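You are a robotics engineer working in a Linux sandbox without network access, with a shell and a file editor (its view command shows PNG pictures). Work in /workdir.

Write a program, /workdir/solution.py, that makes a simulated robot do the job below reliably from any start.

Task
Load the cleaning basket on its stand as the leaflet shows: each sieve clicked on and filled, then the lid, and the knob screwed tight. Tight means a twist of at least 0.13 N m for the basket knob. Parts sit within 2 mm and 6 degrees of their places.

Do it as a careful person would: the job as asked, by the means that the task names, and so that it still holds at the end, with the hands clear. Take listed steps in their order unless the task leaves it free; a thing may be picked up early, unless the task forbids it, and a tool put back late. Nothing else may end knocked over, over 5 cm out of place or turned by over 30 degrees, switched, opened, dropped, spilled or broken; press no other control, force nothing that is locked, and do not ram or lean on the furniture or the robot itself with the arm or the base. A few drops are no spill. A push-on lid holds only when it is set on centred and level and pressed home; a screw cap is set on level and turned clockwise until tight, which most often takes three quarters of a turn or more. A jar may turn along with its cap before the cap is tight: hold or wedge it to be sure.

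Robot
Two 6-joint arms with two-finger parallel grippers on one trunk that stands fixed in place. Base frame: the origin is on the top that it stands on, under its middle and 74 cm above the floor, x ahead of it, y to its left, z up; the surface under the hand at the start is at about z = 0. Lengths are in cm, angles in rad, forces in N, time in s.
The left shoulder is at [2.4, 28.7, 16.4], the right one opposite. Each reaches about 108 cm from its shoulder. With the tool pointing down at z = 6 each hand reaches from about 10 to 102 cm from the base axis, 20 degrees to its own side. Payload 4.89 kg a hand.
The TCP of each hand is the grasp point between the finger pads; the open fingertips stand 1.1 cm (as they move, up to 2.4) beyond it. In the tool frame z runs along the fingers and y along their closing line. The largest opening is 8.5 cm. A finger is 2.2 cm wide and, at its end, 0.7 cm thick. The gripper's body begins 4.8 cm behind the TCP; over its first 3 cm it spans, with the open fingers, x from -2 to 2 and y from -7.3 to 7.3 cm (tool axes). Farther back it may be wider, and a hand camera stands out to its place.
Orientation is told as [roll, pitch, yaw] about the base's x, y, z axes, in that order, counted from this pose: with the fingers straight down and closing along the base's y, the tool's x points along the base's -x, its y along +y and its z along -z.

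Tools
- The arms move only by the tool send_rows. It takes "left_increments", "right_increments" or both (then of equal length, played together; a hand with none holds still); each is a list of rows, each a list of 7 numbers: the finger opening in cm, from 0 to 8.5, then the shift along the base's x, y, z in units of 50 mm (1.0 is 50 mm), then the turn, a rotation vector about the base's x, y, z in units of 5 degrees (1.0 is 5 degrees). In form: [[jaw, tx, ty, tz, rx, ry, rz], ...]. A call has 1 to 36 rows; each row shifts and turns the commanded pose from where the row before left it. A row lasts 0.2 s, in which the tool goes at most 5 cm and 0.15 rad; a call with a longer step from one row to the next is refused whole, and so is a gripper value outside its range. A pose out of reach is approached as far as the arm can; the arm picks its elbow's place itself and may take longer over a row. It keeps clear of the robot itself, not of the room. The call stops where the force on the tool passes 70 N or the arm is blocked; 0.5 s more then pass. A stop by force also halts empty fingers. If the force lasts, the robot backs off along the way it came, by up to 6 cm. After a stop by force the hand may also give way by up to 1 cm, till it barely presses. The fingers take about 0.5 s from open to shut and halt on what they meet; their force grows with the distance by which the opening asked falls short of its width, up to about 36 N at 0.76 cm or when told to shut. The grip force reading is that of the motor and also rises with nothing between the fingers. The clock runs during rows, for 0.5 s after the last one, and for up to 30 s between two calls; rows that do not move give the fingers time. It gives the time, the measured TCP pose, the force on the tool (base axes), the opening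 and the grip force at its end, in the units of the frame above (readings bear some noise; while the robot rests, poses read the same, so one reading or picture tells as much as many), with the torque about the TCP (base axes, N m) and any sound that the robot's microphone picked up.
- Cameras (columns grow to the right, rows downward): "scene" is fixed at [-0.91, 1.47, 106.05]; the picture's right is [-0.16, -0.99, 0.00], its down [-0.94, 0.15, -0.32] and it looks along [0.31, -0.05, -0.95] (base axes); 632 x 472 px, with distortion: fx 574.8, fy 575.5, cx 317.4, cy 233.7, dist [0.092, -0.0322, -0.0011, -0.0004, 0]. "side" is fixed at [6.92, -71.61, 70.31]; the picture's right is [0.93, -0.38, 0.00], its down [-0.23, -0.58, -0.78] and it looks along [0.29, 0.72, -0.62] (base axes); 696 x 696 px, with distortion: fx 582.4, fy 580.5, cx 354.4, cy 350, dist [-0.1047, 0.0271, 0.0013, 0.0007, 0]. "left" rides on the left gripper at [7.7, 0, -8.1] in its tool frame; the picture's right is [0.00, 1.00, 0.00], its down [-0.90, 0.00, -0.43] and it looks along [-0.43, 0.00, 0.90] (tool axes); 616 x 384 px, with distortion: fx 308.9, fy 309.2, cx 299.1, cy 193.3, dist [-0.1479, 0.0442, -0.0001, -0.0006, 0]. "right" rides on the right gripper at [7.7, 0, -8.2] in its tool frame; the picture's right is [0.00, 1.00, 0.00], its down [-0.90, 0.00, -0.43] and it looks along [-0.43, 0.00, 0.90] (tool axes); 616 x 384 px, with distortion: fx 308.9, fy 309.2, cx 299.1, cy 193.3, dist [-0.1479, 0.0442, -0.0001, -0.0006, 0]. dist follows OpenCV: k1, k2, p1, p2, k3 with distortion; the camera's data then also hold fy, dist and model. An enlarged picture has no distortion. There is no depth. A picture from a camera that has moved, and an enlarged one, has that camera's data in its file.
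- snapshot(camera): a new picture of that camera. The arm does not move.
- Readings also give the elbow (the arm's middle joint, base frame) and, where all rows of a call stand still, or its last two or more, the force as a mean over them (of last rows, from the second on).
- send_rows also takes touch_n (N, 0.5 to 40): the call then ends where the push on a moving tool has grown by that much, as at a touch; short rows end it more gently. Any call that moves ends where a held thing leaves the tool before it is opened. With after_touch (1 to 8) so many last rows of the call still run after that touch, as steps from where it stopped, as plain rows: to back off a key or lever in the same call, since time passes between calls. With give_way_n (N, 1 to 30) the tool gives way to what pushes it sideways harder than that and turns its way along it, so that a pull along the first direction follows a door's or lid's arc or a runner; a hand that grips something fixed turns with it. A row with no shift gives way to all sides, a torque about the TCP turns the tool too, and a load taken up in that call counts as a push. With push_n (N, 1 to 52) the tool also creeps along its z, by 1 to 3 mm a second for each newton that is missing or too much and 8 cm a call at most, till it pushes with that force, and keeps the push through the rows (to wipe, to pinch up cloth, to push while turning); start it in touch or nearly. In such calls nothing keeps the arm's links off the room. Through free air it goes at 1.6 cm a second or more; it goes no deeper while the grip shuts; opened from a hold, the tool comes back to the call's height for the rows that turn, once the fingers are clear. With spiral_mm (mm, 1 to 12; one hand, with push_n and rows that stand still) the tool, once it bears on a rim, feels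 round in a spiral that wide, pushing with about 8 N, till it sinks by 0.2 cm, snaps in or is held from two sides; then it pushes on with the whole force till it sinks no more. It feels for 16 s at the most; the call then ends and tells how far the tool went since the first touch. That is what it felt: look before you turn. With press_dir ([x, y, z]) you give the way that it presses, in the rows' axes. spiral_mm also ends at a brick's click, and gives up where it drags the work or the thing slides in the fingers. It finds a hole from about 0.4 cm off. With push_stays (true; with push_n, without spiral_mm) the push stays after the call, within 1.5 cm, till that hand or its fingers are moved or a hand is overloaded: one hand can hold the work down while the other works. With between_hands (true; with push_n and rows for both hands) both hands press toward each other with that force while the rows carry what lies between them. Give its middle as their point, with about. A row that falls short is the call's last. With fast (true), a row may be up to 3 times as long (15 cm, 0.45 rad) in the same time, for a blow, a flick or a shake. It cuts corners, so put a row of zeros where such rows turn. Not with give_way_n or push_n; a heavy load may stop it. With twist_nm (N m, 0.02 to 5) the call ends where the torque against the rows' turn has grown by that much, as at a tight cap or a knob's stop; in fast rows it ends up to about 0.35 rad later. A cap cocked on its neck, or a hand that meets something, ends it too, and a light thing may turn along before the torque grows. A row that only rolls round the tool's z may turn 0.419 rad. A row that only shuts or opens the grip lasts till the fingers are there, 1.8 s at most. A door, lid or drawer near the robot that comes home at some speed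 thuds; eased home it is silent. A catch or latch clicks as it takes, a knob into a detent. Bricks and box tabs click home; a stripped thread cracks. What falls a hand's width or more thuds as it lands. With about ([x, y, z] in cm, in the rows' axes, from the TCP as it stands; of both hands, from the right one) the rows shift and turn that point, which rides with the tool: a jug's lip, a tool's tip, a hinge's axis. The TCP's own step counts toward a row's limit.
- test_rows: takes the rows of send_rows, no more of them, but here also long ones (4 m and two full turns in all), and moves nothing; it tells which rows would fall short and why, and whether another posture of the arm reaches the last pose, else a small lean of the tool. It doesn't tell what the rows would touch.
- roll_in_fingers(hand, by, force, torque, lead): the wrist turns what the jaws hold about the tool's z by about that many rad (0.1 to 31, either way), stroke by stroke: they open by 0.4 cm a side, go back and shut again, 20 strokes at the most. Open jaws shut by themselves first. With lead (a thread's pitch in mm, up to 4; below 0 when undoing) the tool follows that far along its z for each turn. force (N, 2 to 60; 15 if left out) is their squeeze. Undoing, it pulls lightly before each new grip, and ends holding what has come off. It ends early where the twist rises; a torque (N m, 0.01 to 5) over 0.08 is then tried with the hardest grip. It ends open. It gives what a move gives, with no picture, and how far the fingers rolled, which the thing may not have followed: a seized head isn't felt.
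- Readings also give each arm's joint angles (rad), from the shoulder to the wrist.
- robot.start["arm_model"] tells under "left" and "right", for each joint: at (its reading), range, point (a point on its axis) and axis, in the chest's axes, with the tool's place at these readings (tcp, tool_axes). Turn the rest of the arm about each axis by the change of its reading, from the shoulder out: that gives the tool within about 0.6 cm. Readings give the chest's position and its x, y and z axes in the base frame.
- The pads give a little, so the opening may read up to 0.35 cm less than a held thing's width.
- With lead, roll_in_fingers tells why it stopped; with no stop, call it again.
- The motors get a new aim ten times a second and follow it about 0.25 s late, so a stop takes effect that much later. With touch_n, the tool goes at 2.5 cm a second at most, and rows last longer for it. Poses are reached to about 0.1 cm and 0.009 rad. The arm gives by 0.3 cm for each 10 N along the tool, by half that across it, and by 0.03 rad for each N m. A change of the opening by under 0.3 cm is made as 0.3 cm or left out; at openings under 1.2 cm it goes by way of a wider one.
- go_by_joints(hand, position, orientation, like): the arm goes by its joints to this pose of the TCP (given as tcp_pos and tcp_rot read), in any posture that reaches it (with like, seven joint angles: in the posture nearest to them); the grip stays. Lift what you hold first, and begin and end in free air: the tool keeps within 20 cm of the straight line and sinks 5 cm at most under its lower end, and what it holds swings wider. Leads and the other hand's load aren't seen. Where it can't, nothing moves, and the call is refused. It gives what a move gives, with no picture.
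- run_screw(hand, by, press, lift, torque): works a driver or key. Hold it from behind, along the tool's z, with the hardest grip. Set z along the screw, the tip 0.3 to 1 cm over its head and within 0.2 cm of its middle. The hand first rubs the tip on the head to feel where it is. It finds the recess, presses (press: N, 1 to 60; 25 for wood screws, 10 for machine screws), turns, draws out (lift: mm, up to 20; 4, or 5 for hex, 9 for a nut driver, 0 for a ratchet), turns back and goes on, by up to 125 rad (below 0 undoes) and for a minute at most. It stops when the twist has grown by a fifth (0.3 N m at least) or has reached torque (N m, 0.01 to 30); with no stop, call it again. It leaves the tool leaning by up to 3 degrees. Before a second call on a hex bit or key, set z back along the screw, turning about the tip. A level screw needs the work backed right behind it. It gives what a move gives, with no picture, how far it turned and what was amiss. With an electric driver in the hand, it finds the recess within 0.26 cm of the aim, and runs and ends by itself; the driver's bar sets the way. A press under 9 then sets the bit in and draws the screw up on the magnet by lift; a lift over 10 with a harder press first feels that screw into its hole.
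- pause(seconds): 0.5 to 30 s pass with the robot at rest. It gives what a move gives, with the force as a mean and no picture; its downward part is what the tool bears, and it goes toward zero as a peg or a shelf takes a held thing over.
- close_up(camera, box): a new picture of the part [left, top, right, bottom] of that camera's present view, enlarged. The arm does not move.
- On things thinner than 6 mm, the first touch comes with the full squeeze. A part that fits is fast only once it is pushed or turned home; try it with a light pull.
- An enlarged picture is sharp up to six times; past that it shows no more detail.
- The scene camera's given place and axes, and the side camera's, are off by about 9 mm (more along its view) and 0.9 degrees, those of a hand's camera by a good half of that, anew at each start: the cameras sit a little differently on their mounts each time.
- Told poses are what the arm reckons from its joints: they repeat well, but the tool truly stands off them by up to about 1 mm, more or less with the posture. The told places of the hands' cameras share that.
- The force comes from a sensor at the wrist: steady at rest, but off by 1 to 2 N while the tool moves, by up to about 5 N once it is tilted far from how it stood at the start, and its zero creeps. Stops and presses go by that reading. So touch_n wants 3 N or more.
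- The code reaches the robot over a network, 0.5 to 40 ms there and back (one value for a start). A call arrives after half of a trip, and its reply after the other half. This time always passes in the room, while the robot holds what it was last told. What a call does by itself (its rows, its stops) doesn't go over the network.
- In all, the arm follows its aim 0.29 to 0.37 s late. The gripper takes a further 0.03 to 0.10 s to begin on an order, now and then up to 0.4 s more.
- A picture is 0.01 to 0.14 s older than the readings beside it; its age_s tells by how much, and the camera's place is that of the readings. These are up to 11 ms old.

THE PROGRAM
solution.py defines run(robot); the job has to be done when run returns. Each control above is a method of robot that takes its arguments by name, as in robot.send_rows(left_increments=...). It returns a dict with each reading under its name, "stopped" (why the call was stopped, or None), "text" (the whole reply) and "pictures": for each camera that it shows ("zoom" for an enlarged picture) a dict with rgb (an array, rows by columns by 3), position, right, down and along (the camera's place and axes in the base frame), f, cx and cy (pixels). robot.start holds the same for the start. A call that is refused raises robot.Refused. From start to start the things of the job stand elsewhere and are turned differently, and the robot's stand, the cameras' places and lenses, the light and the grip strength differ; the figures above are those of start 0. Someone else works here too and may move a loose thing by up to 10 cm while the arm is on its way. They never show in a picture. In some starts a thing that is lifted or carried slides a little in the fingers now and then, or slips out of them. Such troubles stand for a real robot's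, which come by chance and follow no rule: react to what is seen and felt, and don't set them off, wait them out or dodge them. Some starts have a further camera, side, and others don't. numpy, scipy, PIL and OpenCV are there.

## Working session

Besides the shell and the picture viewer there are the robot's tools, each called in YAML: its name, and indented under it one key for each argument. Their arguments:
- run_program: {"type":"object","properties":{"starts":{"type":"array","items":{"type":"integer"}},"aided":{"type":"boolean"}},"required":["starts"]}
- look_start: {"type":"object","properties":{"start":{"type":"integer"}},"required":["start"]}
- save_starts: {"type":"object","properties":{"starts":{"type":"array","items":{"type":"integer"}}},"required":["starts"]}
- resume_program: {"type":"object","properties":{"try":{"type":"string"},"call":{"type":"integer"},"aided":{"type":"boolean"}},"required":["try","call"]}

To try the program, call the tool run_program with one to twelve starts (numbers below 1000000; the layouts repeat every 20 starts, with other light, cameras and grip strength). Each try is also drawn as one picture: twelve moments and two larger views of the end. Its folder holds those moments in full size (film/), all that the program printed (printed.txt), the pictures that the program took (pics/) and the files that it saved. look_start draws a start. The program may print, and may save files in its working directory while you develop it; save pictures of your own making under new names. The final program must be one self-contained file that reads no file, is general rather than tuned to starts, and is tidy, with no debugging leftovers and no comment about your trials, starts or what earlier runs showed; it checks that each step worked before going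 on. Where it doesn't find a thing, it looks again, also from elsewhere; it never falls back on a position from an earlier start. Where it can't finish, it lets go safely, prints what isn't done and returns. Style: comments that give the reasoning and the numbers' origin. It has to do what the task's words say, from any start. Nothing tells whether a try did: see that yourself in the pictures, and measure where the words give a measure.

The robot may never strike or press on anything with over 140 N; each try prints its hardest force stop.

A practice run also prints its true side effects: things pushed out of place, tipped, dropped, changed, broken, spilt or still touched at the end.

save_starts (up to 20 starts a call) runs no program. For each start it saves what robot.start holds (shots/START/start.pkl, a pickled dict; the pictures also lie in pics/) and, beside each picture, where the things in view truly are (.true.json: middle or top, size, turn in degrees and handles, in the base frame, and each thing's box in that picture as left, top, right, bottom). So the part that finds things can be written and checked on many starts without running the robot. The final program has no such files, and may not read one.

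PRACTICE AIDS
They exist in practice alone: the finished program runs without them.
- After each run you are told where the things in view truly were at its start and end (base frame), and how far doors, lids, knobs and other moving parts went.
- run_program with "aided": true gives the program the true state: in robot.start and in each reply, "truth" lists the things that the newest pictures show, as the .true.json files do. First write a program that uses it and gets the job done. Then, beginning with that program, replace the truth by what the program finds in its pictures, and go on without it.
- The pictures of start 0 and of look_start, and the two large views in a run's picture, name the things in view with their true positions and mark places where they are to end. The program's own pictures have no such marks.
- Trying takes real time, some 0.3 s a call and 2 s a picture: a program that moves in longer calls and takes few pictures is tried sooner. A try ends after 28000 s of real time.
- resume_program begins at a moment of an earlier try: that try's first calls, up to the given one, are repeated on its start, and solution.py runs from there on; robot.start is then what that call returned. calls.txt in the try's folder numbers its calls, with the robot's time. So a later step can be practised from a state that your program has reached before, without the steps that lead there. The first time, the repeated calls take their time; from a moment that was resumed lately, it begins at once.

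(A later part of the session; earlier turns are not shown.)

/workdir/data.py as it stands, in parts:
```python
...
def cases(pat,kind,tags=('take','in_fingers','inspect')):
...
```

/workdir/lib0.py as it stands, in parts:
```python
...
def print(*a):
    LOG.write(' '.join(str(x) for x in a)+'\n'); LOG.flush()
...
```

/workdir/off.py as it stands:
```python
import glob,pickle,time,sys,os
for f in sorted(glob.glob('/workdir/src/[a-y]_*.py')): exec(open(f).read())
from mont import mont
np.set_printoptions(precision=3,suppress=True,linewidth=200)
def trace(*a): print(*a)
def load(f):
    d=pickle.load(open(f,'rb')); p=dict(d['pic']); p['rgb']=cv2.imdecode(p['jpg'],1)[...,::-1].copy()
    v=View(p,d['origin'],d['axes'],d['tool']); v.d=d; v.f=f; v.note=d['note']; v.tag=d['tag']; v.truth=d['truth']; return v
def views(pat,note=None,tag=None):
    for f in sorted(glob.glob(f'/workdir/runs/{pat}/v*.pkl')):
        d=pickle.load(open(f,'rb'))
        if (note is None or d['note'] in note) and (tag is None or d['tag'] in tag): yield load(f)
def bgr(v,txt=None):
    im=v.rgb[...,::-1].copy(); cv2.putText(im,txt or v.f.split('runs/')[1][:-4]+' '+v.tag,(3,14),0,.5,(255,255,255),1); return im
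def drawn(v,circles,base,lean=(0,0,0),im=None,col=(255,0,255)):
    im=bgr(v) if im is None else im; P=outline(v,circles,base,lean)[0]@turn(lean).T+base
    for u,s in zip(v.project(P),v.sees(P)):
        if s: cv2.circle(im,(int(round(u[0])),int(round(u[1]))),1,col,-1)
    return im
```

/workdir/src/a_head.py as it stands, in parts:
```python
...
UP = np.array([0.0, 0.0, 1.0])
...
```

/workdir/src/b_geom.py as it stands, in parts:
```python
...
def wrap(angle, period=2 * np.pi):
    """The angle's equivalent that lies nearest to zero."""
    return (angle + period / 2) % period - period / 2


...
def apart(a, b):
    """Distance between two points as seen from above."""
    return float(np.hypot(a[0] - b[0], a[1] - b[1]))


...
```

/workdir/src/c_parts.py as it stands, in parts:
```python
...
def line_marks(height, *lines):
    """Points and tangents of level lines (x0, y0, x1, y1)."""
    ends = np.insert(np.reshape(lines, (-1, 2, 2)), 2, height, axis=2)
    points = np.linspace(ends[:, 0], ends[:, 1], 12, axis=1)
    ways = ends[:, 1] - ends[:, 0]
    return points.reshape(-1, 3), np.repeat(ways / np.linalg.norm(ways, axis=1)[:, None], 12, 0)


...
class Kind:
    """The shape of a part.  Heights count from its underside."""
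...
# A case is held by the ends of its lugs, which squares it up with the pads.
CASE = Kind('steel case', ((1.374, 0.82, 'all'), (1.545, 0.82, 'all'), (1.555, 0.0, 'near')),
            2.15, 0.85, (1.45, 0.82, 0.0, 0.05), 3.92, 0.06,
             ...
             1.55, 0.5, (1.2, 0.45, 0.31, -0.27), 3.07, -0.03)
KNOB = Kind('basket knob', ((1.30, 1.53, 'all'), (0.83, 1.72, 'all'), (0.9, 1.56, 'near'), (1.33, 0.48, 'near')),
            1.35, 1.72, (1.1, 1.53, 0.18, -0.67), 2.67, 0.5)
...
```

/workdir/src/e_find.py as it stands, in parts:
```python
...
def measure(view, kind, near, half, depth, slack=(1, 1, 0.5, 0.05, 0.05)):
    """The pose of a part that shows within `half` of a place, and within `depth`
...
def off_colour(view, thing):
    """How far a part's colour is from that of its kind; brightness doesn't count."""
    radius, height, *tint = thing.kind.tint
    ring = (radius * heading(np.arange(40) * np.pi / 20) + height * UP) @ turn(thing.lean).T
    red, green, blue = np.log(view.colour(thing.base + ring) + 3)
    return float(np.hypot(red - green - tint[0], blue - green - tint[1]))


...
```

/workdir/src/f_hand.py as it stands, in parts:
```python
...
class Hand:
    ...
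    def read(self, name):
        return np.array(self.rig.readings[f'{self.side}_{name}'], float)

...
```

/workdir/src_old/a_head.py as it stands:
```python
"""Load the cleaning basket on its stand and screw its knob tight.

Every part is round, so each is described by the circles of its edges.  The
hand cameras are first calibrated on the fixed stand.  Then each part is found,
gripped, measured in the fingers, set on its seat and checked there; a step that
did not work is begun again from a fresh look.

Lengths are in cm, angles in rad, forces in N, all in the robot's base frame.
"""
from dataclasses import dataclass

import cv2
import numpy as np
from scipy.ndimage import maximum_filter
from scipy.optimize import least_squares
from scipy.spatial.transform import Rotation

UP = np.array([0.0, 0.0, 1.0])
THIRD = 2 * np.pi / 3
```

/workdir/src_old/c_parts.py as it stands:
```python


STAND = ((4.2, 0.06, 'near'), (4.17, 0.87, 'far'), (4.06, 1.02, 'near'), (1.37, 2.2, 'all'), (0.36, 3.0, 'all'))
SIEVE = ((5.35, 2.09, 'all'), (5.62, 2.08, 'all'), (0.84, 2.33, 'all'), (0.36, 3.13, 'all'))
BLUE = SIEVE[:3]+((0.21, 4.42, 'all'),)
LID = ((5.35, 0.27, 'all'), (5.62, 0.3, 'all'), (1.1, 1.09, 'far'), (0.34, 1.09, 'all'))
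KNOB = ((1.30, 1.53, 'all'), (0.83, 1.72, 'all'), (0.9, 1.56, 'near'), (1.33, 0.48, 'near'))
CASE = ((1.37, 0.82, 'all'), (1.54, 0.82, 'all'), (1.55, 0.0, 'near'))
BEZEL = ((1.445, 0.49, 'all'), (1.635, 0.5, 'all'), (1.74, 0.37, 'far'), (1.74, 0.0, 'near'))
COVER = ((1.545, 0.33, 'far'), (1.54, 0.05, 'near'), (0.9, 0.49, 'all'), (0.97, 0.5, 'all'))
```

View /workdir/v/a.png

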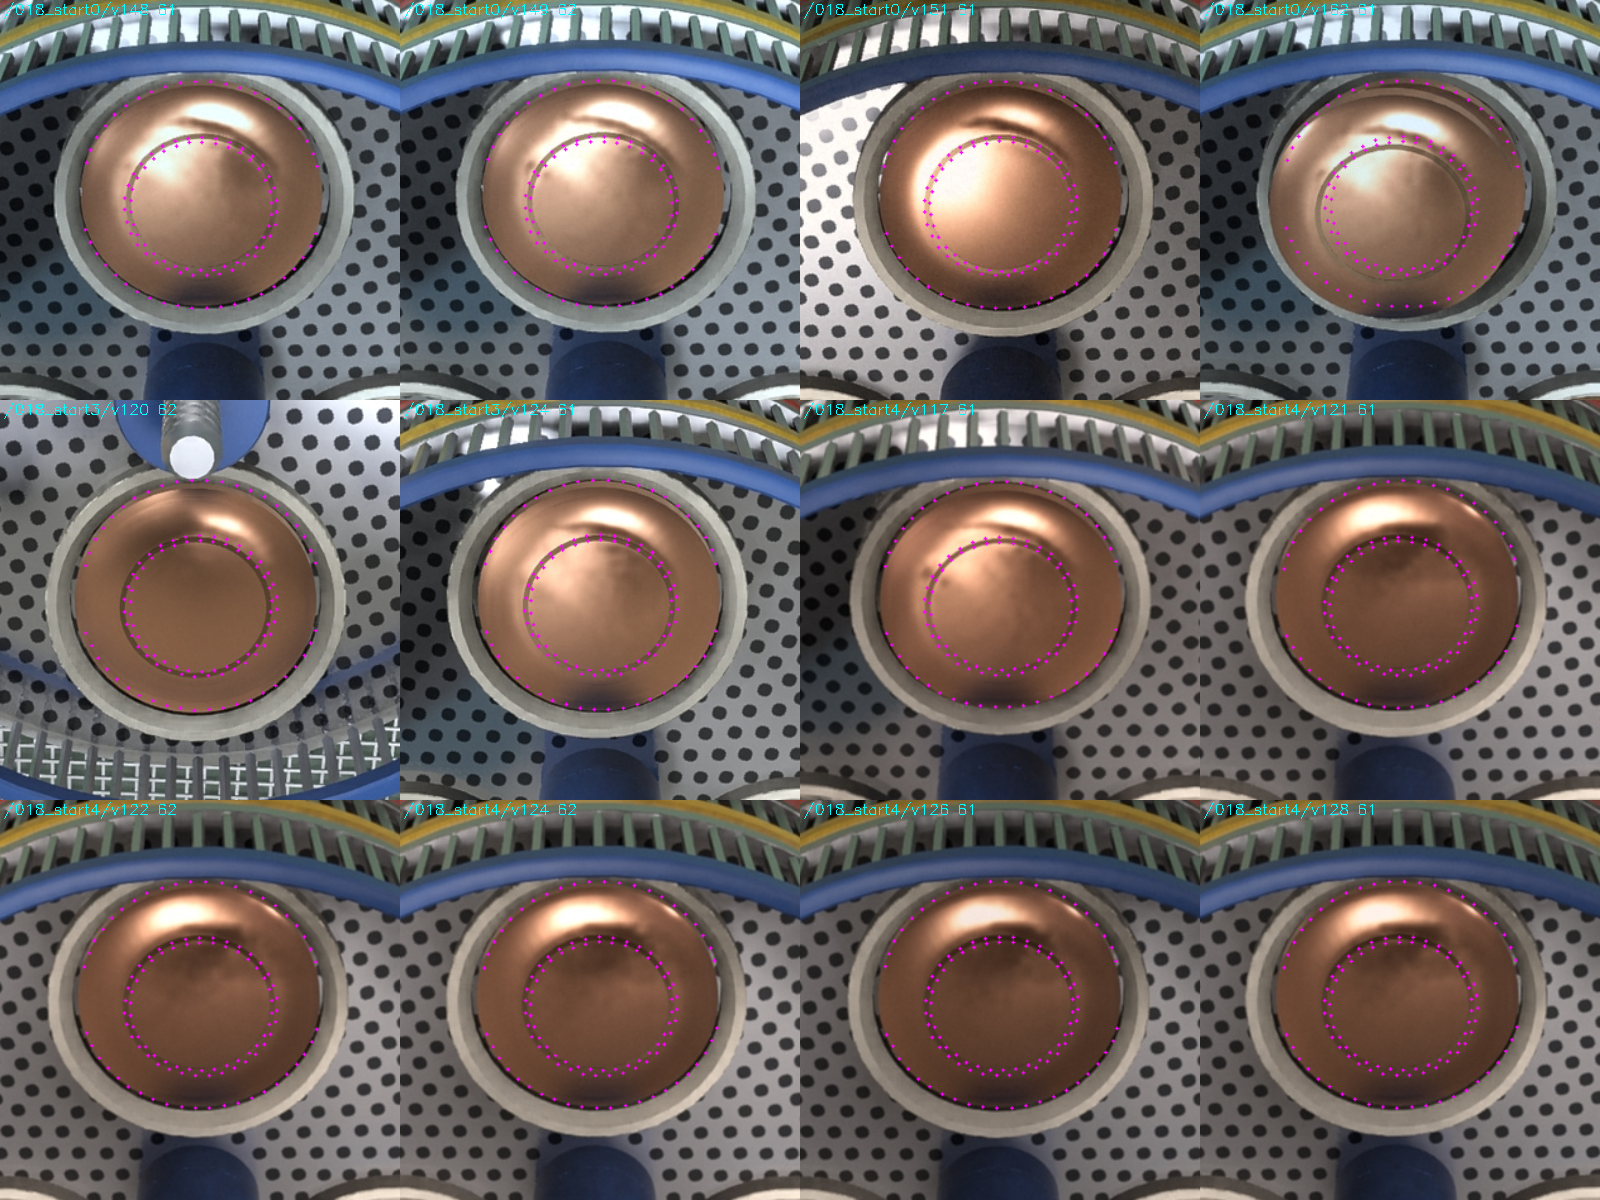

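```bash
cd /workdir; python - <<'E'
s=open('src/c_parts.py').read()
i=s.index("CASE = Kind"); j=s.index("KNOB = Kind")
s=s[:i]+'''CASE = Kind('steel case', ((1.375, 0.82, 'all'), (1.54, 0.82, 'all'), (1.315, 0.75, 'far'),
                           (1.605, 0.74, 'near'), (1.605, 0.05, 'near'), (1.315, 0.03, 'far')),
            2.15, 0.85, (1.45, 0.82, 0.0, 0.05), 3.92, 0.06,
            line_marks(0.48, (1.69, -0.65, 1.69, 0.65), (1.83, -0.65, 1.83, 0.65),
                       (1.4, 1.02, 1.9, 1.0), (1.4, -1.02, 1.9, -1.0)), 2)
BEZEL = Kind('gold bezel', ((1.44, 0.5, 'all'), (1.632, 0.5, 'all'), (1.74, 0.37, 'all'), (1.74, 0.0, 'near')),
             1.75, 0.5, (1.54, 0.5, 0.18, -0.41), 3.45, -0.02)
COVER = Kind('copper cover', ((1.54, 0.32, 'all'), (1.533, 0.05, 'near'), (0.896, 0.49, 'all'), (0.965, 0.5, 'all')),
             1.55, 0.5, (1.2, 0.45, 0.31, -0.27), 3.05, -0.03)
'''+s[j:]
open('src/c_parts.py','w').write(s)
E
cat > t12.py <<'E'
from data import *
import collections
rng=np.random.default_rng(1)
for kind in [globals()[a] for a in sys.argv[2:]]:
    G=collections.defaultdict(list)
    for v in cases(sys.argv[1],kind):
        if len(G[v.what])>=16: continue
        t=v.true; g=t.base+rng.uniform(-.15,.15,3)*[1,1,0]
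        a=measure(v,kind,g+rng.uniform(-.2,.2)*UP,.9,.7,(1,1,1,.2,.2)); b=measure(v,kind,g,.6,0,(1,1,.02,.005,.005))
        db=lambda m:np.degrees(wrap(m.bearing-t.bearing,2*np.pi/kind.folds)) if kind.marks else 0
        G[v.what].append([a.match,apart(a.base,t.base),a.base[2]-t.base[2],a.tilt,db(a),b.match,apart(b.base,t.base),db(b),a.match-b.match,off_colour(v,b)])
    for w,E in sorted(G.items()):
        E=np.array(E); print(kind.name,w,len(E)); np.set_printoptions(precision=2); print('   min',E.min(0),'\n   med',np.median(E,0),'\n   max',E.max(0))
E
python t12.py '018_*' CASE > /tmp/a.txt & python t12.py '018_*' COVER BEZEL > /tmp/b.txt; wait; cat /tmp/a.txt /tmp/b.txt
```

```text
steel case hover_post 12
   min [ 0.75  0.02 -0.1   0.01 -3.    0.74  0.02 -0.5  -0.    0.01] 
   med [ 0.8   0.05 -0.07  0.01  0.    0.8   0.05  0.    0.01  0.06] 
   max [ 0.86  0.14 -0.01  0.02  3.5   0.84  0.11  1.    0.04  0.09]
steel case hover_table 3
   min [ 0.7   0.06 -0.1   0.01 -1.    0.67  0.07 -0.5   0.02  0.01] 
   med [ 0.84  0.09 -0.06  0.01  2.5   0.82  0.08 -0.5   0.03  0.01] 
   max [ 0.84  0.11 -0.03  0.01  2.5   0.82  0.1  -0.5   0.03  0.05]
steel case in_fingers 12
   min [ 0.6   0.   -0.11  0.01 -3.    0.56  0.03 -2.5   0.    0.03] 
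   med [ 0.66  0.06 -0.04  0.01  1.25  0.63  0.05  0.5   0.03  0.06] 
   max [0.7  0.08 0.03 0.03 3.   0.68 0.09 3.5  0.09 0.1 ]
steel case inspect 16
   min [ 0.33  0.02 -0.78  0.   -9.5   0.34  0.01 -2.5  -0.25  0.03] 
   med [ 0.51  0.09 -0.03  0.01  0.    0.51  0.08  0.    0.    0.06] 
   max [ 0.65  0.72  0.03  0.03  8.    0.63  0.31 42.5   0.06  0.14]
steel case last_post 12
   min [ 0.76  0.02 -0.07  0.   -0.5   0.75  0.02 -0.5   0.01  0.02] 
   med [ 0.79  0.06 -0.04  0.01  0.    0.76  0.05  0.    0.02  0.07] 
   max [0.82 0.13 0.02 0.01 0.5  0.8  0.11 0.5  0.07 0.11]
steel case last_table 3
   min [ 0.81  0.03 -0.06  0.01 -0.5   0.78  0.06 -0.5   0.03  0.03] 
   med [ 0.84  0.06 -0.04  0.01 -0.5   0.81  0.08 -0.5   0.03  0.04] 
   max [ 0.85  0.11 -0.03  0.01  0.    0.82  0.08  0.    0.04  0.04]
copper cover hover_post 16
   min [ 0.42  0.02 -0.83  0.    0.    0.35  0.01  0.   -0.01  0.02] 
   med [ 0.84  0.12 -0.    0.01  0.    0.84  0.12  0.    0.01  0.05] 
   max [0.92 0.41 0.87 0.02 0.   0.91 0.39 0.   0.09 0.07]
copper cover in_fingers 12
   min [ 0.61  0.01 -0.15  0.01  0.    0.63  0.03  0.   -0.12  0.01] 
   med [ 0.76  0.08 -0.06  0.02  0.    0.69  0.07  0.    0.06  0.06] 
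   max [0.8  0.17 0.01 0.03 0.   0.77 0.1  0.   0.14 0.14]
copper cover inspect 16
   min [ 0.37  0.03 -0.85  0.01  0.    0.32  0.03  0.   -0.08  0.01] 
   med [0.64 0.13 0.42 0.02 0.   0.4  0.17 0.   0.14 0.06] 
   max [0.86 0.63 0.54 0.04 0.   0.84 0.41 0.   0.45 0.11]
copper cover last_post 12
   min [ 0.85  0.   -0.05  0.    0.    0.8   0.    0.   -0.01  0.  ] 
   med [ 0.87  0.05 -0.01  0.    0.    0.85  0.05  0.    0.01  0.04] 
   max [0.89 0.11 0.04 0.01 0.   0.87 0.12 0.   0.09 0.1 ]
gold bezel hover_post 12
   min [ 0.77  0.   -0.08  0.    0.    0.75  0.01  0.   -0.    0.03] 
   med [ 0.81  0.06 -0.04  0.01  0.    0.81  0.07  0.    0.01  0.07] 
   max [ 0.86  0.11 -0.01  0.01  0.    0.86  0.12  0.    0.04  0.11]
gold bezel hover_table 2
   min [ 0.83  0.01 -0.09  0.01  0.    0.8   0.03  0.    0.03  0.04] 
   med [ 0.84  0.04 -0.09  0.01  0.    0.8   0.03  0.    0.03  0.05] 
   max [ 0.84  0.06 -0.08  0.01  0.    0.8   0.03  0.    0.04  0.06]
gold bezel in_fingers 12
   min [ 0.65  0.03 -0.11  0.    0.    0.58  0.03  0.    0.    0.03] 
   med [ 0.7   0.06 -0.03  0.01  0.    0.65  0.05  0.    0.02  0.08] 
   max [0.73 0.1  0.01 0.02 0.   0.72 0.1  0.   0.1  0.12]
gold bezel inspect 12
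   min [ 0.66  0.02 -0.03  0.    0.    0.65  0.01  0.   -0.02  0.03] 
   med [0.7  0.06 0.02 0.01 0.   0.69 0.06 0.   0.01 0.08] 
   max [0.76 0.12 0.09 0.01 0.   0.78 0.11 0.   0.02 0.16]
gold bezel last_post 12
   min [ 0.76  0.   -0.06  0.    0.    0.72  0.01  0.   -0.01  0.04] 
   med [ 0.83  0.06 -0.03  0.01  0.    0.8   0.06  0.    0.03  0.08] 
   max [0.85 0.12 0.02 0.01 0.   0.82 0.12 0.   0.06 0.13]
gold bezel last_table 2
   min [ 0.8   0.03 -0.05  0.01  0.    0.77  0.03  0.    0.03  0.05] 
   med [ 0.82  0.05 -0.05  0.01  0.    0.79  0.03  0.    0.03  0.05] 
   max [ 0.83  0.07 -0.05  0.01  0.    0.8   0.03  0.    0.03  0.06]
```

```bash
cd /workdir && ls && wc -l src/*.py && cat build.sh dev.py && cat src/a_head.py src/b_geom.py src/c_parts.py
```

```text
build.sh
cal1.py
cal4.pkl
collect.py
collect2.py
collect3.py
data.py
dev.py
geo1.py
geo2.py
lib0.py
meas.py
mont.py
off.py
pics
recal.py
remount.pkl
runs
shots
show.py
solution.py
src
src_old
start0
t1.py
t10.py
t11.py
t12.py
t2.py
t3.py
t4.py
t5.py
t6.py
t7.py
t8.py
t9.py
v
   24 src/a_head.py
   71 src/b_geom.py
   75 src/c_parts.py
  188 src/d_view.py
   44 src/e_find.py
  187 src/f_hand.py
   96 src/g_bench.py
   54 src/h_grip.py
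  419 src/i_job.py
 1158 total
#!/bin/bash
# dev build: sources + logging hooks
cd /workdir; cat src/[a-y]_*.py dev.py > solution.py; python -m pyflakes solution.py 2>/dev/null | head; python -c "import ast;ast.parse(open('solution.py').read())"; wc -l solution.py


# ---- development hooks (not part of the final program)
import pickle, time, sys
_LOG=open('log.txt','w'); _N=[0]; _RIG=[None]
np.set_printoptions(precision=3,suppress=True,linewidth=200)
def trace(*a):
    t=_RIG[0].readings.get('t') if _RIG[0] else 0
    _LOG.write(f'{t:6.1f} '+' '.join(f'{x:.3f}' if isinstance(x,float) else str(x) for x in a)+'\n'); _LOG.flush()
_call=Rig.call
def _c(self,name,**k):
    _RIG[0]=self; r=_call(self,name,**k)
    if name=='send_rows':
        for s in('left','right'):
            if s+'_increments' in k:
                extra=[l[:170] for l in r['text'].split('\n') if l and not l.startswith(('left_','right_','chest','t:','left joints','right joints'))]
                trace('   .',s[0],len(k[s+'_increments']),{a:b for a,b in k.items() if 'incr' not in a} or '',r[s+'_tcp_pos'],r[s+'_tcp_rot'],'F',r[s+'_contact_force'],'Tz',r[s+'_wrist_torque'][2],'w',r[s+'_grip_width'],r[s+'_grip_force'],extra or '')
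    return r
Rig.call=_c
_vinit=View.__init__
def _v(self,picture,origin,axes,tool=None):
    _vinit(self,picture,origin,axes,tool); self.n=None
    if _RIG[0] is not None and any(picture is p for p in _RIG[0].readings.get('pictures',{}).values()) and picture is not getattr(_v,'last',None) and not any(picture is p for p in _RIG[0].robot.start['pictures'].values()):
        _v.last=picture; _N[0]+=1; self.n=_N[0]; f=sys._getframe(1); names=[]
        while f and len(names)<5: names.append(f.f_code.co_name); f=f.f_back
        names=[n for n in names if n not in('view','look','<listcomp>','<genexpr>')][:1]
        d={k:v for k,v in picture.items() if k!='rgb'}; d['jpg']=cv2.imencode('.jpg',picture['rgb'][...,::-1],[1,96,cv2.IMWRITE_JPEG_SAMPLING_FACTOR,cv2.IMWRITE_JPEG_SAMPLING_FACTOR_444])[1]
        pickle.dump(dict(pic=d,origin=origin,axes=axes,tool=tool,truth=_RIG[0].readings.get('truth'),tag=names[0],note=getattr(trace,'note',''),t=_RIG[0].readings.get('t')),open(f'v{_N[0]:03d}.pkl','wb'))
        trace('   view',_N[0],names[0])
View.__init__=_v
"""Load the cleaning basket on its stand and screw its knob tight.

The leaflet's order: red sieve, three steel cases, yellow sieve, three gold
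bezels, blue sieve, three copper covers, gauze lid, knob.

Every part is round, so each is described by the circles of its edges.  The
hand cameras are first calibrated on the fixed stand.  Then each part is found,
gripped, measured in the fingers, set on its seat and checked there; a step that
did not work is begun again from a fresh look.

Lengths are in cm, angles in rad, forces in N, all in the robot's base frame.
"""
from dataclasses import dataclass, field, replace
from typing import NamedTuple

import cv2
import numpy as np
from scipy.ndimage import distance_transform_edt, gaussian_filter1d, maximum_filter
from scipy.optimize import least_squares
from scipy.spatial.transform import Rotation

UP = np.array([0.0, 0.0, 1.0])
LEVEL = np.zeros(3)
THIRD = 2 * np.pi / 3


# ------------------------------------------------------------------ geometry

def turn(vector):
    """Rotation matrix of a rotation vector."""
    return Rotation.from_rotvec(vector).as_matrix()


def heading(angle):
    """Level unit vector(s) at the given angle(s) from the base's x."""
    angle = np.asarray(angle, float)
    return np.stack([np.cos(angle), np.sin(angle), 0 * angle], -1)


def wrap(angle, period=2 * np.pi):
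    """The angle's equivalent that lies nearest to zero."""
    return (angle + period / 2) % period - period / 2


def at_height(point, z):
    return np.array([point[0], point[1], z], float)


def apart(a, b):
    """Distance between two points as seen from above."""
    return float(np.hypot(a[0] - b[0], a[1] - b[1]))


def lean_of(axis):
    """The level rotation vector that tips the vertical onto the given axis."""
    side = np.cross(UP, axis)
    size = np.linalg.norm(side)
    return side * np.arctan2(size, axis[2]) / max(size, 1e-9)


def tool_axes(yaw, lean=LEVEL):
    """The tool's axes (columns): pointing down, turned by yaw, then leaned."""
    return turn(lean) @ turn(yaw * UP) @ np.diag([-1.0, 1.0, -1.0])


def tip_reach(opening):
    """How far the fingertips stand beyond the TCP; they swing on an arc."""
    return float(np.interp(opening, [0, 2, 3, 4, 5, 6, 8.5],
                           [2.40, 2.43, 2.37, 2.26, 2.12, 1.90, 1.10]))


class Pose(NamedTuple):
    """Where the TCP is, and how the tool is turned and leaned there."""
    place: np.ndarray
    yaw: float = 0.0
    lean: np.ndarray = LEVEL

    @property
    def axes(self):
        return tool_axes(self.yaw, self.lean)

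    @property
    def leaning(self):
        return np.linalg.norm(self.lean) > 0.1

    def at(self, place):
        return self._replace(place=place)

    def back(self, distance):
        """This pose drawn back along the fingers."""
        return self.at(self.place - distance * self.axes[:, 2])

    def above(self, height):
        """This pose raised to at least a height."""
        return self.at(at_height(self.place, max(self.place[2], height)))


# --------------------------------------------------------------------- parts

def ring_marks(*circles):
    """Points and tangents of circles (radius, height) about a seat on the x axis."""
    angles = np.arange(48) * np.pi / 24
    points = [radius * heading(angles) + [SEAT_RADIUS, 0, height] for radius, height in circles]
    return np.concatenate(points), np.tile(heading(angles + np.pi / 2), (len(circles), 1))


def line_marks(height, *lines):
    """Points and tangents of level lines (x0, y0, x1, y1)."""
    ends = np.insert(np.reshape(lines, (-1, 2, 2)), 2, height, axis=2)
    points = np.linspace(ends[:, 0], ends[:, 1], 12, axis=1)
    ways = ends[:, 1] - ends[:, 0]
    return points.reshape(-1, 3), np.repeat(ways / np.linalg.norm(ways, axis=1)[:, None], 12, 0)


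@dataclass(frozen=True, eq=False)
class Kind:
    """The shape of a part.  Heights count from its underside."""
    name: str
    circles: tuple      # edges: radius, height, and 'all' or the half that shows
    radius: float
    height: float
    tint: tuple = ()    # a ring (radius, height) and its colour: log R/G, log B/G
    width: float = 0.0  # of the place where it is gripped
    tips: float = 0.0   # height of the fingertips in that grip
    marks: tuple = ()   # edges that show how it is turned ...
    folds: int = 1      # ... and how often they repeat round the axis


SEAT_RADIUS = 3.1  # the sieves' seats and the stand's screws lie this far out
SIEVE_EDGES = ((5.35, 2.09, 'all'), (5.62, 2.08, 'all'), (0.84, 2.33, 'all'))

STAND = Kind('stand', ((4.2, 0.06, 'near'), (4.17, 0.87, 'far'), (4.06, 1.02, 'near'),
                       (1.37, 2.2, 'all'), (0.36, 3.0, 'all')),
             4.2, 3.0, marks=ring_marks((0.35, 1.02)), folds=3)
# A sieve is held by its hub, with the tips above its pegs.
RED = Kind('red sieve', SIEVE_EDGES + ((0.36, 3.13, 'all'),), 5.65, 3.1, (5.49, 2.09, 0.85, -0.1),
           1.68, 1.58, ring_marks((1.0, 1.4)), 3)
YELLOW = replace(RED, name='yellow sieve', tint=(5.49, 2.09, 0.2, -1.05), marks=ring_marks((1.12, 1.2)))
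BLUE = replace(RED, name='blue sieve', circles=SIEVE_EDGES + ((0.21, 4.42, 'all'),), height=4.4,
               tint=(5.49, 2.09, -0.33, 0.45), marks=ring_marks((1.93, 0.7), (1.62, 0.55)))
LID = Kind('gauze lid', ((5.35, 0.27, 'all'), (5.62, 0.3, 'all'), (1.1, 1.09, 'far'), (0.34, 1.09, 'all')),
           5.65, 1.1, (5.49, 0.3, 0.0, 0.0), 2.2, 0.43)
# A case is held by the ends of its lugs, which squares it up with the pads.
CASE = Kind('steel case', ((1.375, 0.82, 'all'), (1.54, 0.82, 'all'), (1.315, 0.75, 'far'),
                           (1.605, 0.74, 'near'), (1.605, 0.05, 'near'), (1.315, 0.03, 'far')),
            2.15, 0.85, (1.45, 0.82, 0.0, 0.05), 3.92, 0.06,
            line_marks(0.48, (1.69, -0.65, 1.69, 0.65), (1.83, -0.65, 1.83, 0.65),
                       (1.4, 1.02, 1.9, 1.0), (1.4, -1.02, 1.9, -1.0)), 2)
BEZEL = Kind('gold bezel', ((1.44, 0.5, 'all'), (1.632, 0.5, 'all'), (1.74, 0.37, 'all'), (1.74, 0.0, 'near')),
             1.75, 0.5, (1.54, 0.5, 0.18, -0.41), 3.45, -0.02)
COVER = Kind('copper cover', ((1.54, 0.32, 'all'), (1.533, 0.05, 'near'), (0.896, 0.49, 'all'), (0.965, 0.5, 'all')),
             1.55, 0.5, (1.2, 0.45, 0.31, -0.27), 3.05, -0.03)
KNOB = Kind('basket knob', ((1.30, 1.53, 'all'), (0.83, 1.72, 'all'), (0.9, 1.56, 'near'), (1.33, 0.48, 'near')),
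            1.35, 1.72, (1.1, 1.53, 0.18, -0.67), 2.67, 0.5)
DISCS = (RED, YELLOW, BLUE, LID)
SMALL = (CASE, BEZEL, COVER, KNOB)


@dataclass(eq=False)
class Thing:
    """A part at a pose: the middle of its underside, its lean and its turn."""
    kind: Kind
    base: np.ndarray
    lean: np.ndarray = field(default_factory=LEVEL.copy)
    bearing: float = 0.0
    match: float = 0.0  # share of its edges that the picture showed

    @property
    def tilt(self):
        return float(np.linalg.norm(self.lean))
```

```bash
cd /workdir && cat src/d_view.py src/e_find.py
```

```text
# ------------------------------------------------------------------ pictures

class View:
    """A picture together with the pose and lens of the camera that took it."""

    def __init__(self, picture, origin, axes, tool=None):
        # The square root evens out the contrast of dim and of bright edges.
        self.rgb = np.asarray(picture['rgb'])
        self.img = cv2.GaussianBlur(16 * np.sqrt(self.rgb.astype(np.float32)), (0, 0), 0.9)
        self.origin, self.axes = origin, axes
        self.tool = tool  # (TCP, tool axes, opening) for a hand camera
        self.focal = np.array([picture['f'], picture.get('fy') or picture['f']], float)
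        self.centre = np.array([picture['cx'], picture['cy']], float)
        dist = picture.get('dist')
        self.dist = np.zeros(5) if dist is None else np.asarray(dist, float)
        self.size = np.array(self.rgb.shape[1::-1], float)

    def project(self, points):
        """Pixel places of points; what is far outside the view lands outside."""
        local = (points - self.origin) @ self.axes.T
        depth = np.maximum(local[..., 2], 0.1)
        x, y = local[..., 0] / depth, local[..., 1] / depth
        k1, k2, p1, p2, k3 = self.dist
        r2 = np.minimum(x * x + y * y, 2.5)
        gain = 1 + r2 * (k1 + r2 * (k2 + r2 * k3))
        return np.stack([x * gain + 2 * p1 * x * y + p2 * (r2 + 2 * x * x),
                         y * gain + 2 * p2 * x * y + p1 * (r2 + 2 * y * y)],
                        -1) * self.focal + self.centre

    def scale(self, point):
        """Pixels per cm at a point."""
        return self.focal[0] / max((point - self.origin) @ self.axes[2], 1.0)

    def sees(self, points):
        """Which points lie in the picture and not behind a finger."""
        pixels = self.project(points)
        seen = np.all((pixels > 2) & (pixels < self.size - 3), -1)
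        if self.tool is None:
            return seen
        tcp, axes, opening = self.tool
        eye, ray = (self.origin - tcp) @ axes, (points - self.origin) @ axes
        # The fingers fill |x| < 1.1 and |y| > opening / 2 of the tool frame.
        # Find where the line of sight first gets into both.
        t = np.maximum((eye[0] - 1.15) / np.maximum(-ray[..., 0], 1e-6),
                       (opening / 2 - 0.08) / np.maximum(np.abs(ray[..., 1]), 1e-6))
        hit = eye + t[..., None] * ray
        behind = (t < 1) & (hit[..., 2] < tip_reach(opening) + 0.1)
        return seen & ~(behind & ((hit[..., 0] > -1.15) | (hit[..., 2] < -1.5)))

    def sample(self, pixels, img=None):
        """Colours at pixel places given as rows by columns by 2."""
        return cv2.remap(self.img if img is None else img, pixels.astype(np.float32),
                         None, cv2.INTER_LINEAR, borderMode=cv2.BORDER_REPLICATE)

    def colour(self, points):
        """Median colour (0 to 255) of those of the points that are in sight."""
        points = points[self.sees(points)]
        if len(points) == 0:
            return np.zeros(3)
        return (np.median(self.sample(self.project(points)[None])[0], 0) / 16) ** 2

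    def across(self, points, tangents):
        """Pixel places of points on a curve, and the curve's normals there."""
        pixels = self.project(points)
        along = self.project(points + 0.01 * tangents) - pixels
        along /= np.linalg.norm(along, axis=-1, keepdims=True) + 1e-12
        return pixels, np.stack([along[..., 1], -along[..., 0]], -1)

    def edginess(self, points, tangents):
        """Near 1 where an edge runs right on the curve, 0 on blank or busy ground."""
        pixels, normal = self.across(points, tangents)
        step = max(1.0, 0.02 * self.scale(points.reshape(-1, 3).mean(0)))

        def rise(way, aside=0):
            middle = pixels + aside * step * normal
            return ((self.sample(middle + step * way) - self.sample(middle - step * way)) ** 2).sum(-1)

        over, along = rise(normal), rise(normal[..., ::-1] * [-1, 1])
        steepest = np.maximum(over, np.maximum(rise(normal, -1.5), rise(normal, 1.5)))
        return (over - along) / (steepest + along + 4 * GRAIN ** 2) * self.sees(points)

    def edges(self, points, tangents, width):
        """The best edge within about `width` of each point: places, normals, weights."""
        pixels, normal = self.across(points, tangents)
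        sigma = max(1.2, width * self.scale(points.mean(0)))
        steps = np.arange(-int(2.5 * sigma) - 3, int(2.5 * sigma) + 4)
        line = self.sample(pixels[:, None] + steps[:, None] * normal[:, None])
        rise = np.linalg.norm(line[:, 2:] - line[:, :-2], axis=-1)
        before, here, after = rise[:, :-2], rise[:, 1:-1], rise[:, 2:]
        steps = steps[2:-2]
        merit = ((here >= after) & (here > before)) * here ** 2 / (here ** 2 + 4 * GRAIN ** 2)
        merit = merit * np.exp(-0.5 * (steps / sigma) ** 2)
        best = np.arange(len(points)), merit.argmax(1)
        bend = np.minimum(before[best] - 2 * here[best] + after[best], -1e-6)
        shift = steps[best[1]] + np.clip(0.5 * (before[best] - after[best]) / bend, -0.5, 0.5)
        return pixels + shift[:, None] * normal, normal, merit[best] * self.sees(points)


GRAIN = 1.8  # slope (levels a pixel) that the pictures' grain alone can make


def outline(view, circles, base, lean):
    """Points and tangents on those arcs of a part's circles that face the view."""
    tipped = turn(lean)
    eye = (view.origin - base) @ tipped
    facing = np.arctan2(eye[1], eye[0])
    points, tangents = [], []
    for radius, height, side in circles:
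        count = int(np.clip(36 * np.sqrt(radius), 16, 90))
        if side == 'all':
            angles = facing + np.arange(count) * 2 * np.pi / count
        else:
            angles = facing + np.linspace(-1.3, 1.3, count // 2) + (np.pi if side == 'far' else 0)
        points.append(radius * heading(angles) + height * UP)
        tangents.append(heading(angles + np.pi / 2))
    return np.concatenate(points), np.concatenate(tangents)


def edge_field(view, grid, pitch):
    """Edge directions (as doubled angles) of the picture laid onto a level grid."""
    finer = view.scale(grid.reshape(-1, 3).mean(0)) * pitch
    img = cv2.GaussianBlur(view.img, (0, 0), 0.5 * finer) if finer > 1.5 else view.img
    flat = view.sample(view.project(grid), img)
    gx, gy = (cv2.Sobel(flat, cv2.CV_32F, *order, scale=1 / 8) for order in ((0, 1), (1, 0)))
    # Measured against the steepest slope nearby, faint edges count as much as
    # strong ones, and each stays thin.
    steepest = cv2.dilate((gx * gx + gy * gy).sum(-1), np.ones((3, 3)))
    norm = view.sees(grid) / (steepest + (GRAIN * min(finer, 1.0)) ** 2)
    return [(part.sum(-1) * norm).astype(np.float32) for part in (gx * gx - gy * gy, 2 * gx * gy)]


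def detect(view, circles, middle, half, pitch, least):
    """Places within `half` of `middle`, at its height, where a level part with
    these circles shows: a list of (score, place), best first."""
    cells = int(half / pitch)
    total, weight = 0.0, 0.0
    facing = heading(np.arctan2(*(view.origin - middle)[1::-1]))
    for radius, height, side in circles:
        rim = int(radius / pitch) + 3
        ticks = np.arange(-cells - rim, cells + rim + 1) * pitch
        grid = middle + np.stack([*np.meshgrid(ticks, ticks, indexing='ij'),
                                  np.full((len(ticks),) * 2, height)], -1)
        x, y = np.mgrid[-rim:rim + 1, -rim:rim + 1] * pitch
        angle = np.arctan2(y, x)
        ring = np.exp(-0.5 * ((np.hypot(x, y) - radius) / (0.5 * pitch)) ** 2)
        if side != 'all':
            ring *= (heading(angle) @ facing) * (1 if side == 'near' else -1) > 0
        share = np.sqrt(radius) * (1.0 if side == 'all' else 0.5)
        for field, wave in zip(edge_field(view, grid, pitch), (np.cos, np.sin)):
            kernel = (share * ring * wave(2 * angle) / ring.sum()).astype(np.float32)
            total = total + cv2.filter2D(field, -1, kernel)[rim:-rim, rim:-rim]
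        weight += share
    score = total / weight
    peak = score == maximum_filter(score, int(2.0 / pitch) | 1)
    found = [(float(score[i, j]), middle + pitch * np.array([i - cells, j - cells, 0]))
             for i, j in np.argwhere(peak & (score > least))]
    return sorted(found, key=lambda item: -item[0])


def fit(view, circles, base, slack, lean=LEVEL, widths=(0.06, 0.05, 0.03, 0.03)):
    """Draw a part's circles onto the edges of a picture.

    `slack` tells how far x, y, z and the two leans may be from the guess.
    Returns the middle of the part's base, its lean and how well it matches."""
    guess = np.r_[base, lean[0], lean[1]]
    pose = guess.copy()
    scale = view.scale(base)

    def placed(pose, points):
        return points @ turn([pose[3], pose[4], 0]).T + pose[:3]

    for width in widths:
        points, tangents = outline(view, circles, pose[:3], [*pose[3:], 0])
        tangents = tangents @ turn([*pose[3:], 0]).T
        pixels, normal, weight = view.edges(placed(pose, points), tangents, width)

        def misses(pose):
            # In units of 0.1 cm for one point: neighbouring points err alike.
            off = ((view.project(placed(pose, points)) - pixels) * normal).sum(1) / scale
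            return np.r_[weight * off / np.sqrt(1 + np.abs(off) / (0.4 * width)) / 0.1,
                         (pose - guess) / slack]

        pose = least_squares(misses, pose, x_scale=slack, max_nfev=15).x
    points = placed(pose, points)
    match = view.edginess(points[None], tangents[None]).sum() / max(view.sees(points).sum(), len(points) / 2)
    return pose[:3], np.array([pose[3], pose[4], 0]), float(match)


def bearing_of(view, kind, base, lean):
    """How a part is turned about its axis, and how well its marks match then."""
    angles = np.radians(np.arange(0, 360, 0.5))
    spins = turn(lean) @ turn(angles[:, None] * UP)
    points, tangents = (np.einsum('aij,nj->ani', spins, part) for part in kind.marks)
    points = points + base
    shown, seen = (part.reshape(kind.folds, -1, part.shape[1]).sum((0, 2))
                   for part in (view.edginess(points, tangents), view.sees(points)))
    score = gaussian_filter1d(shown / np.maximum(seen, points.shape[1]), 2, mode='wrap')
    return float(angles[score.argmax()]), float(score.max())


def measure(view, kind, near, half, depth, slack=(1, 1, 0.5, 0.05, 0.05)):
    """The pose of a part that shows within `half` of a place, and within `depth`
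    of its height.  Its size in the picture tells how far off it is."""
    sight = near + kind.height / 2 * UP - view.origin
    # Each step changes that size by 1.3 %, which is what an edge's width allows.
    steps = int(np.ceil(depth / (0.013 * abs(sight[2]))))
    pitch = max(0.05 if kind.radius < 3 else 0.07, half / 60)
    places = [found for rise in np.linspace(-depth, depth, 2 * steps + 1)
              for found in detect(view, kind.circles, near + sight * rise / sight[2], half, pitch, 0.05)[:1]]
    places.sort(key=lambda found: -found[0])
    fits = [fit(view, kind.circles, place, slack) for _, place in places[:3]]
    base, lean, match = max(fits, key=lambda found: found[2], default=(near, LEVEL, 0.0))
    bearing = bearing_of(view, kind, base, lean)[0] if kind.marks else 0.0
    return Thing(kind, base, lean, bearing, match)


def off_colour(view, thing):
    """How far a part's colour is from that of its kind; brightness doesn't count."""
    radius, height, *tint = thing.kind.tint
    ring = (radius * heading(np.arange(40) * np.pi / 20) + height * UP) @ turn(thing.lean).T
    red, green, blue = np.log(view.colour(thing.base + ring) + 3)
    return float(np.hypot(red - green - tint[0], blue - green - tint[1]))


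def recognise(view, kinds, near, half, depth):
    """The part, of one of these kinds, that shows near a place, or None."""
    things = [measure(view, kind, near, half, depth) for kind in kinds]
    best = max(things, key=lambda thing: thing.match - 0.25 * off_colour(view, thing))
    trace('      recognise', near, [(t.kind.name[:6], round(t.match, 2), round(off_colour(view, t), 2)) for t in things], best.base)
    return best if best.match > 0.45 and off_colour(view, best) < 0.55 else None
```

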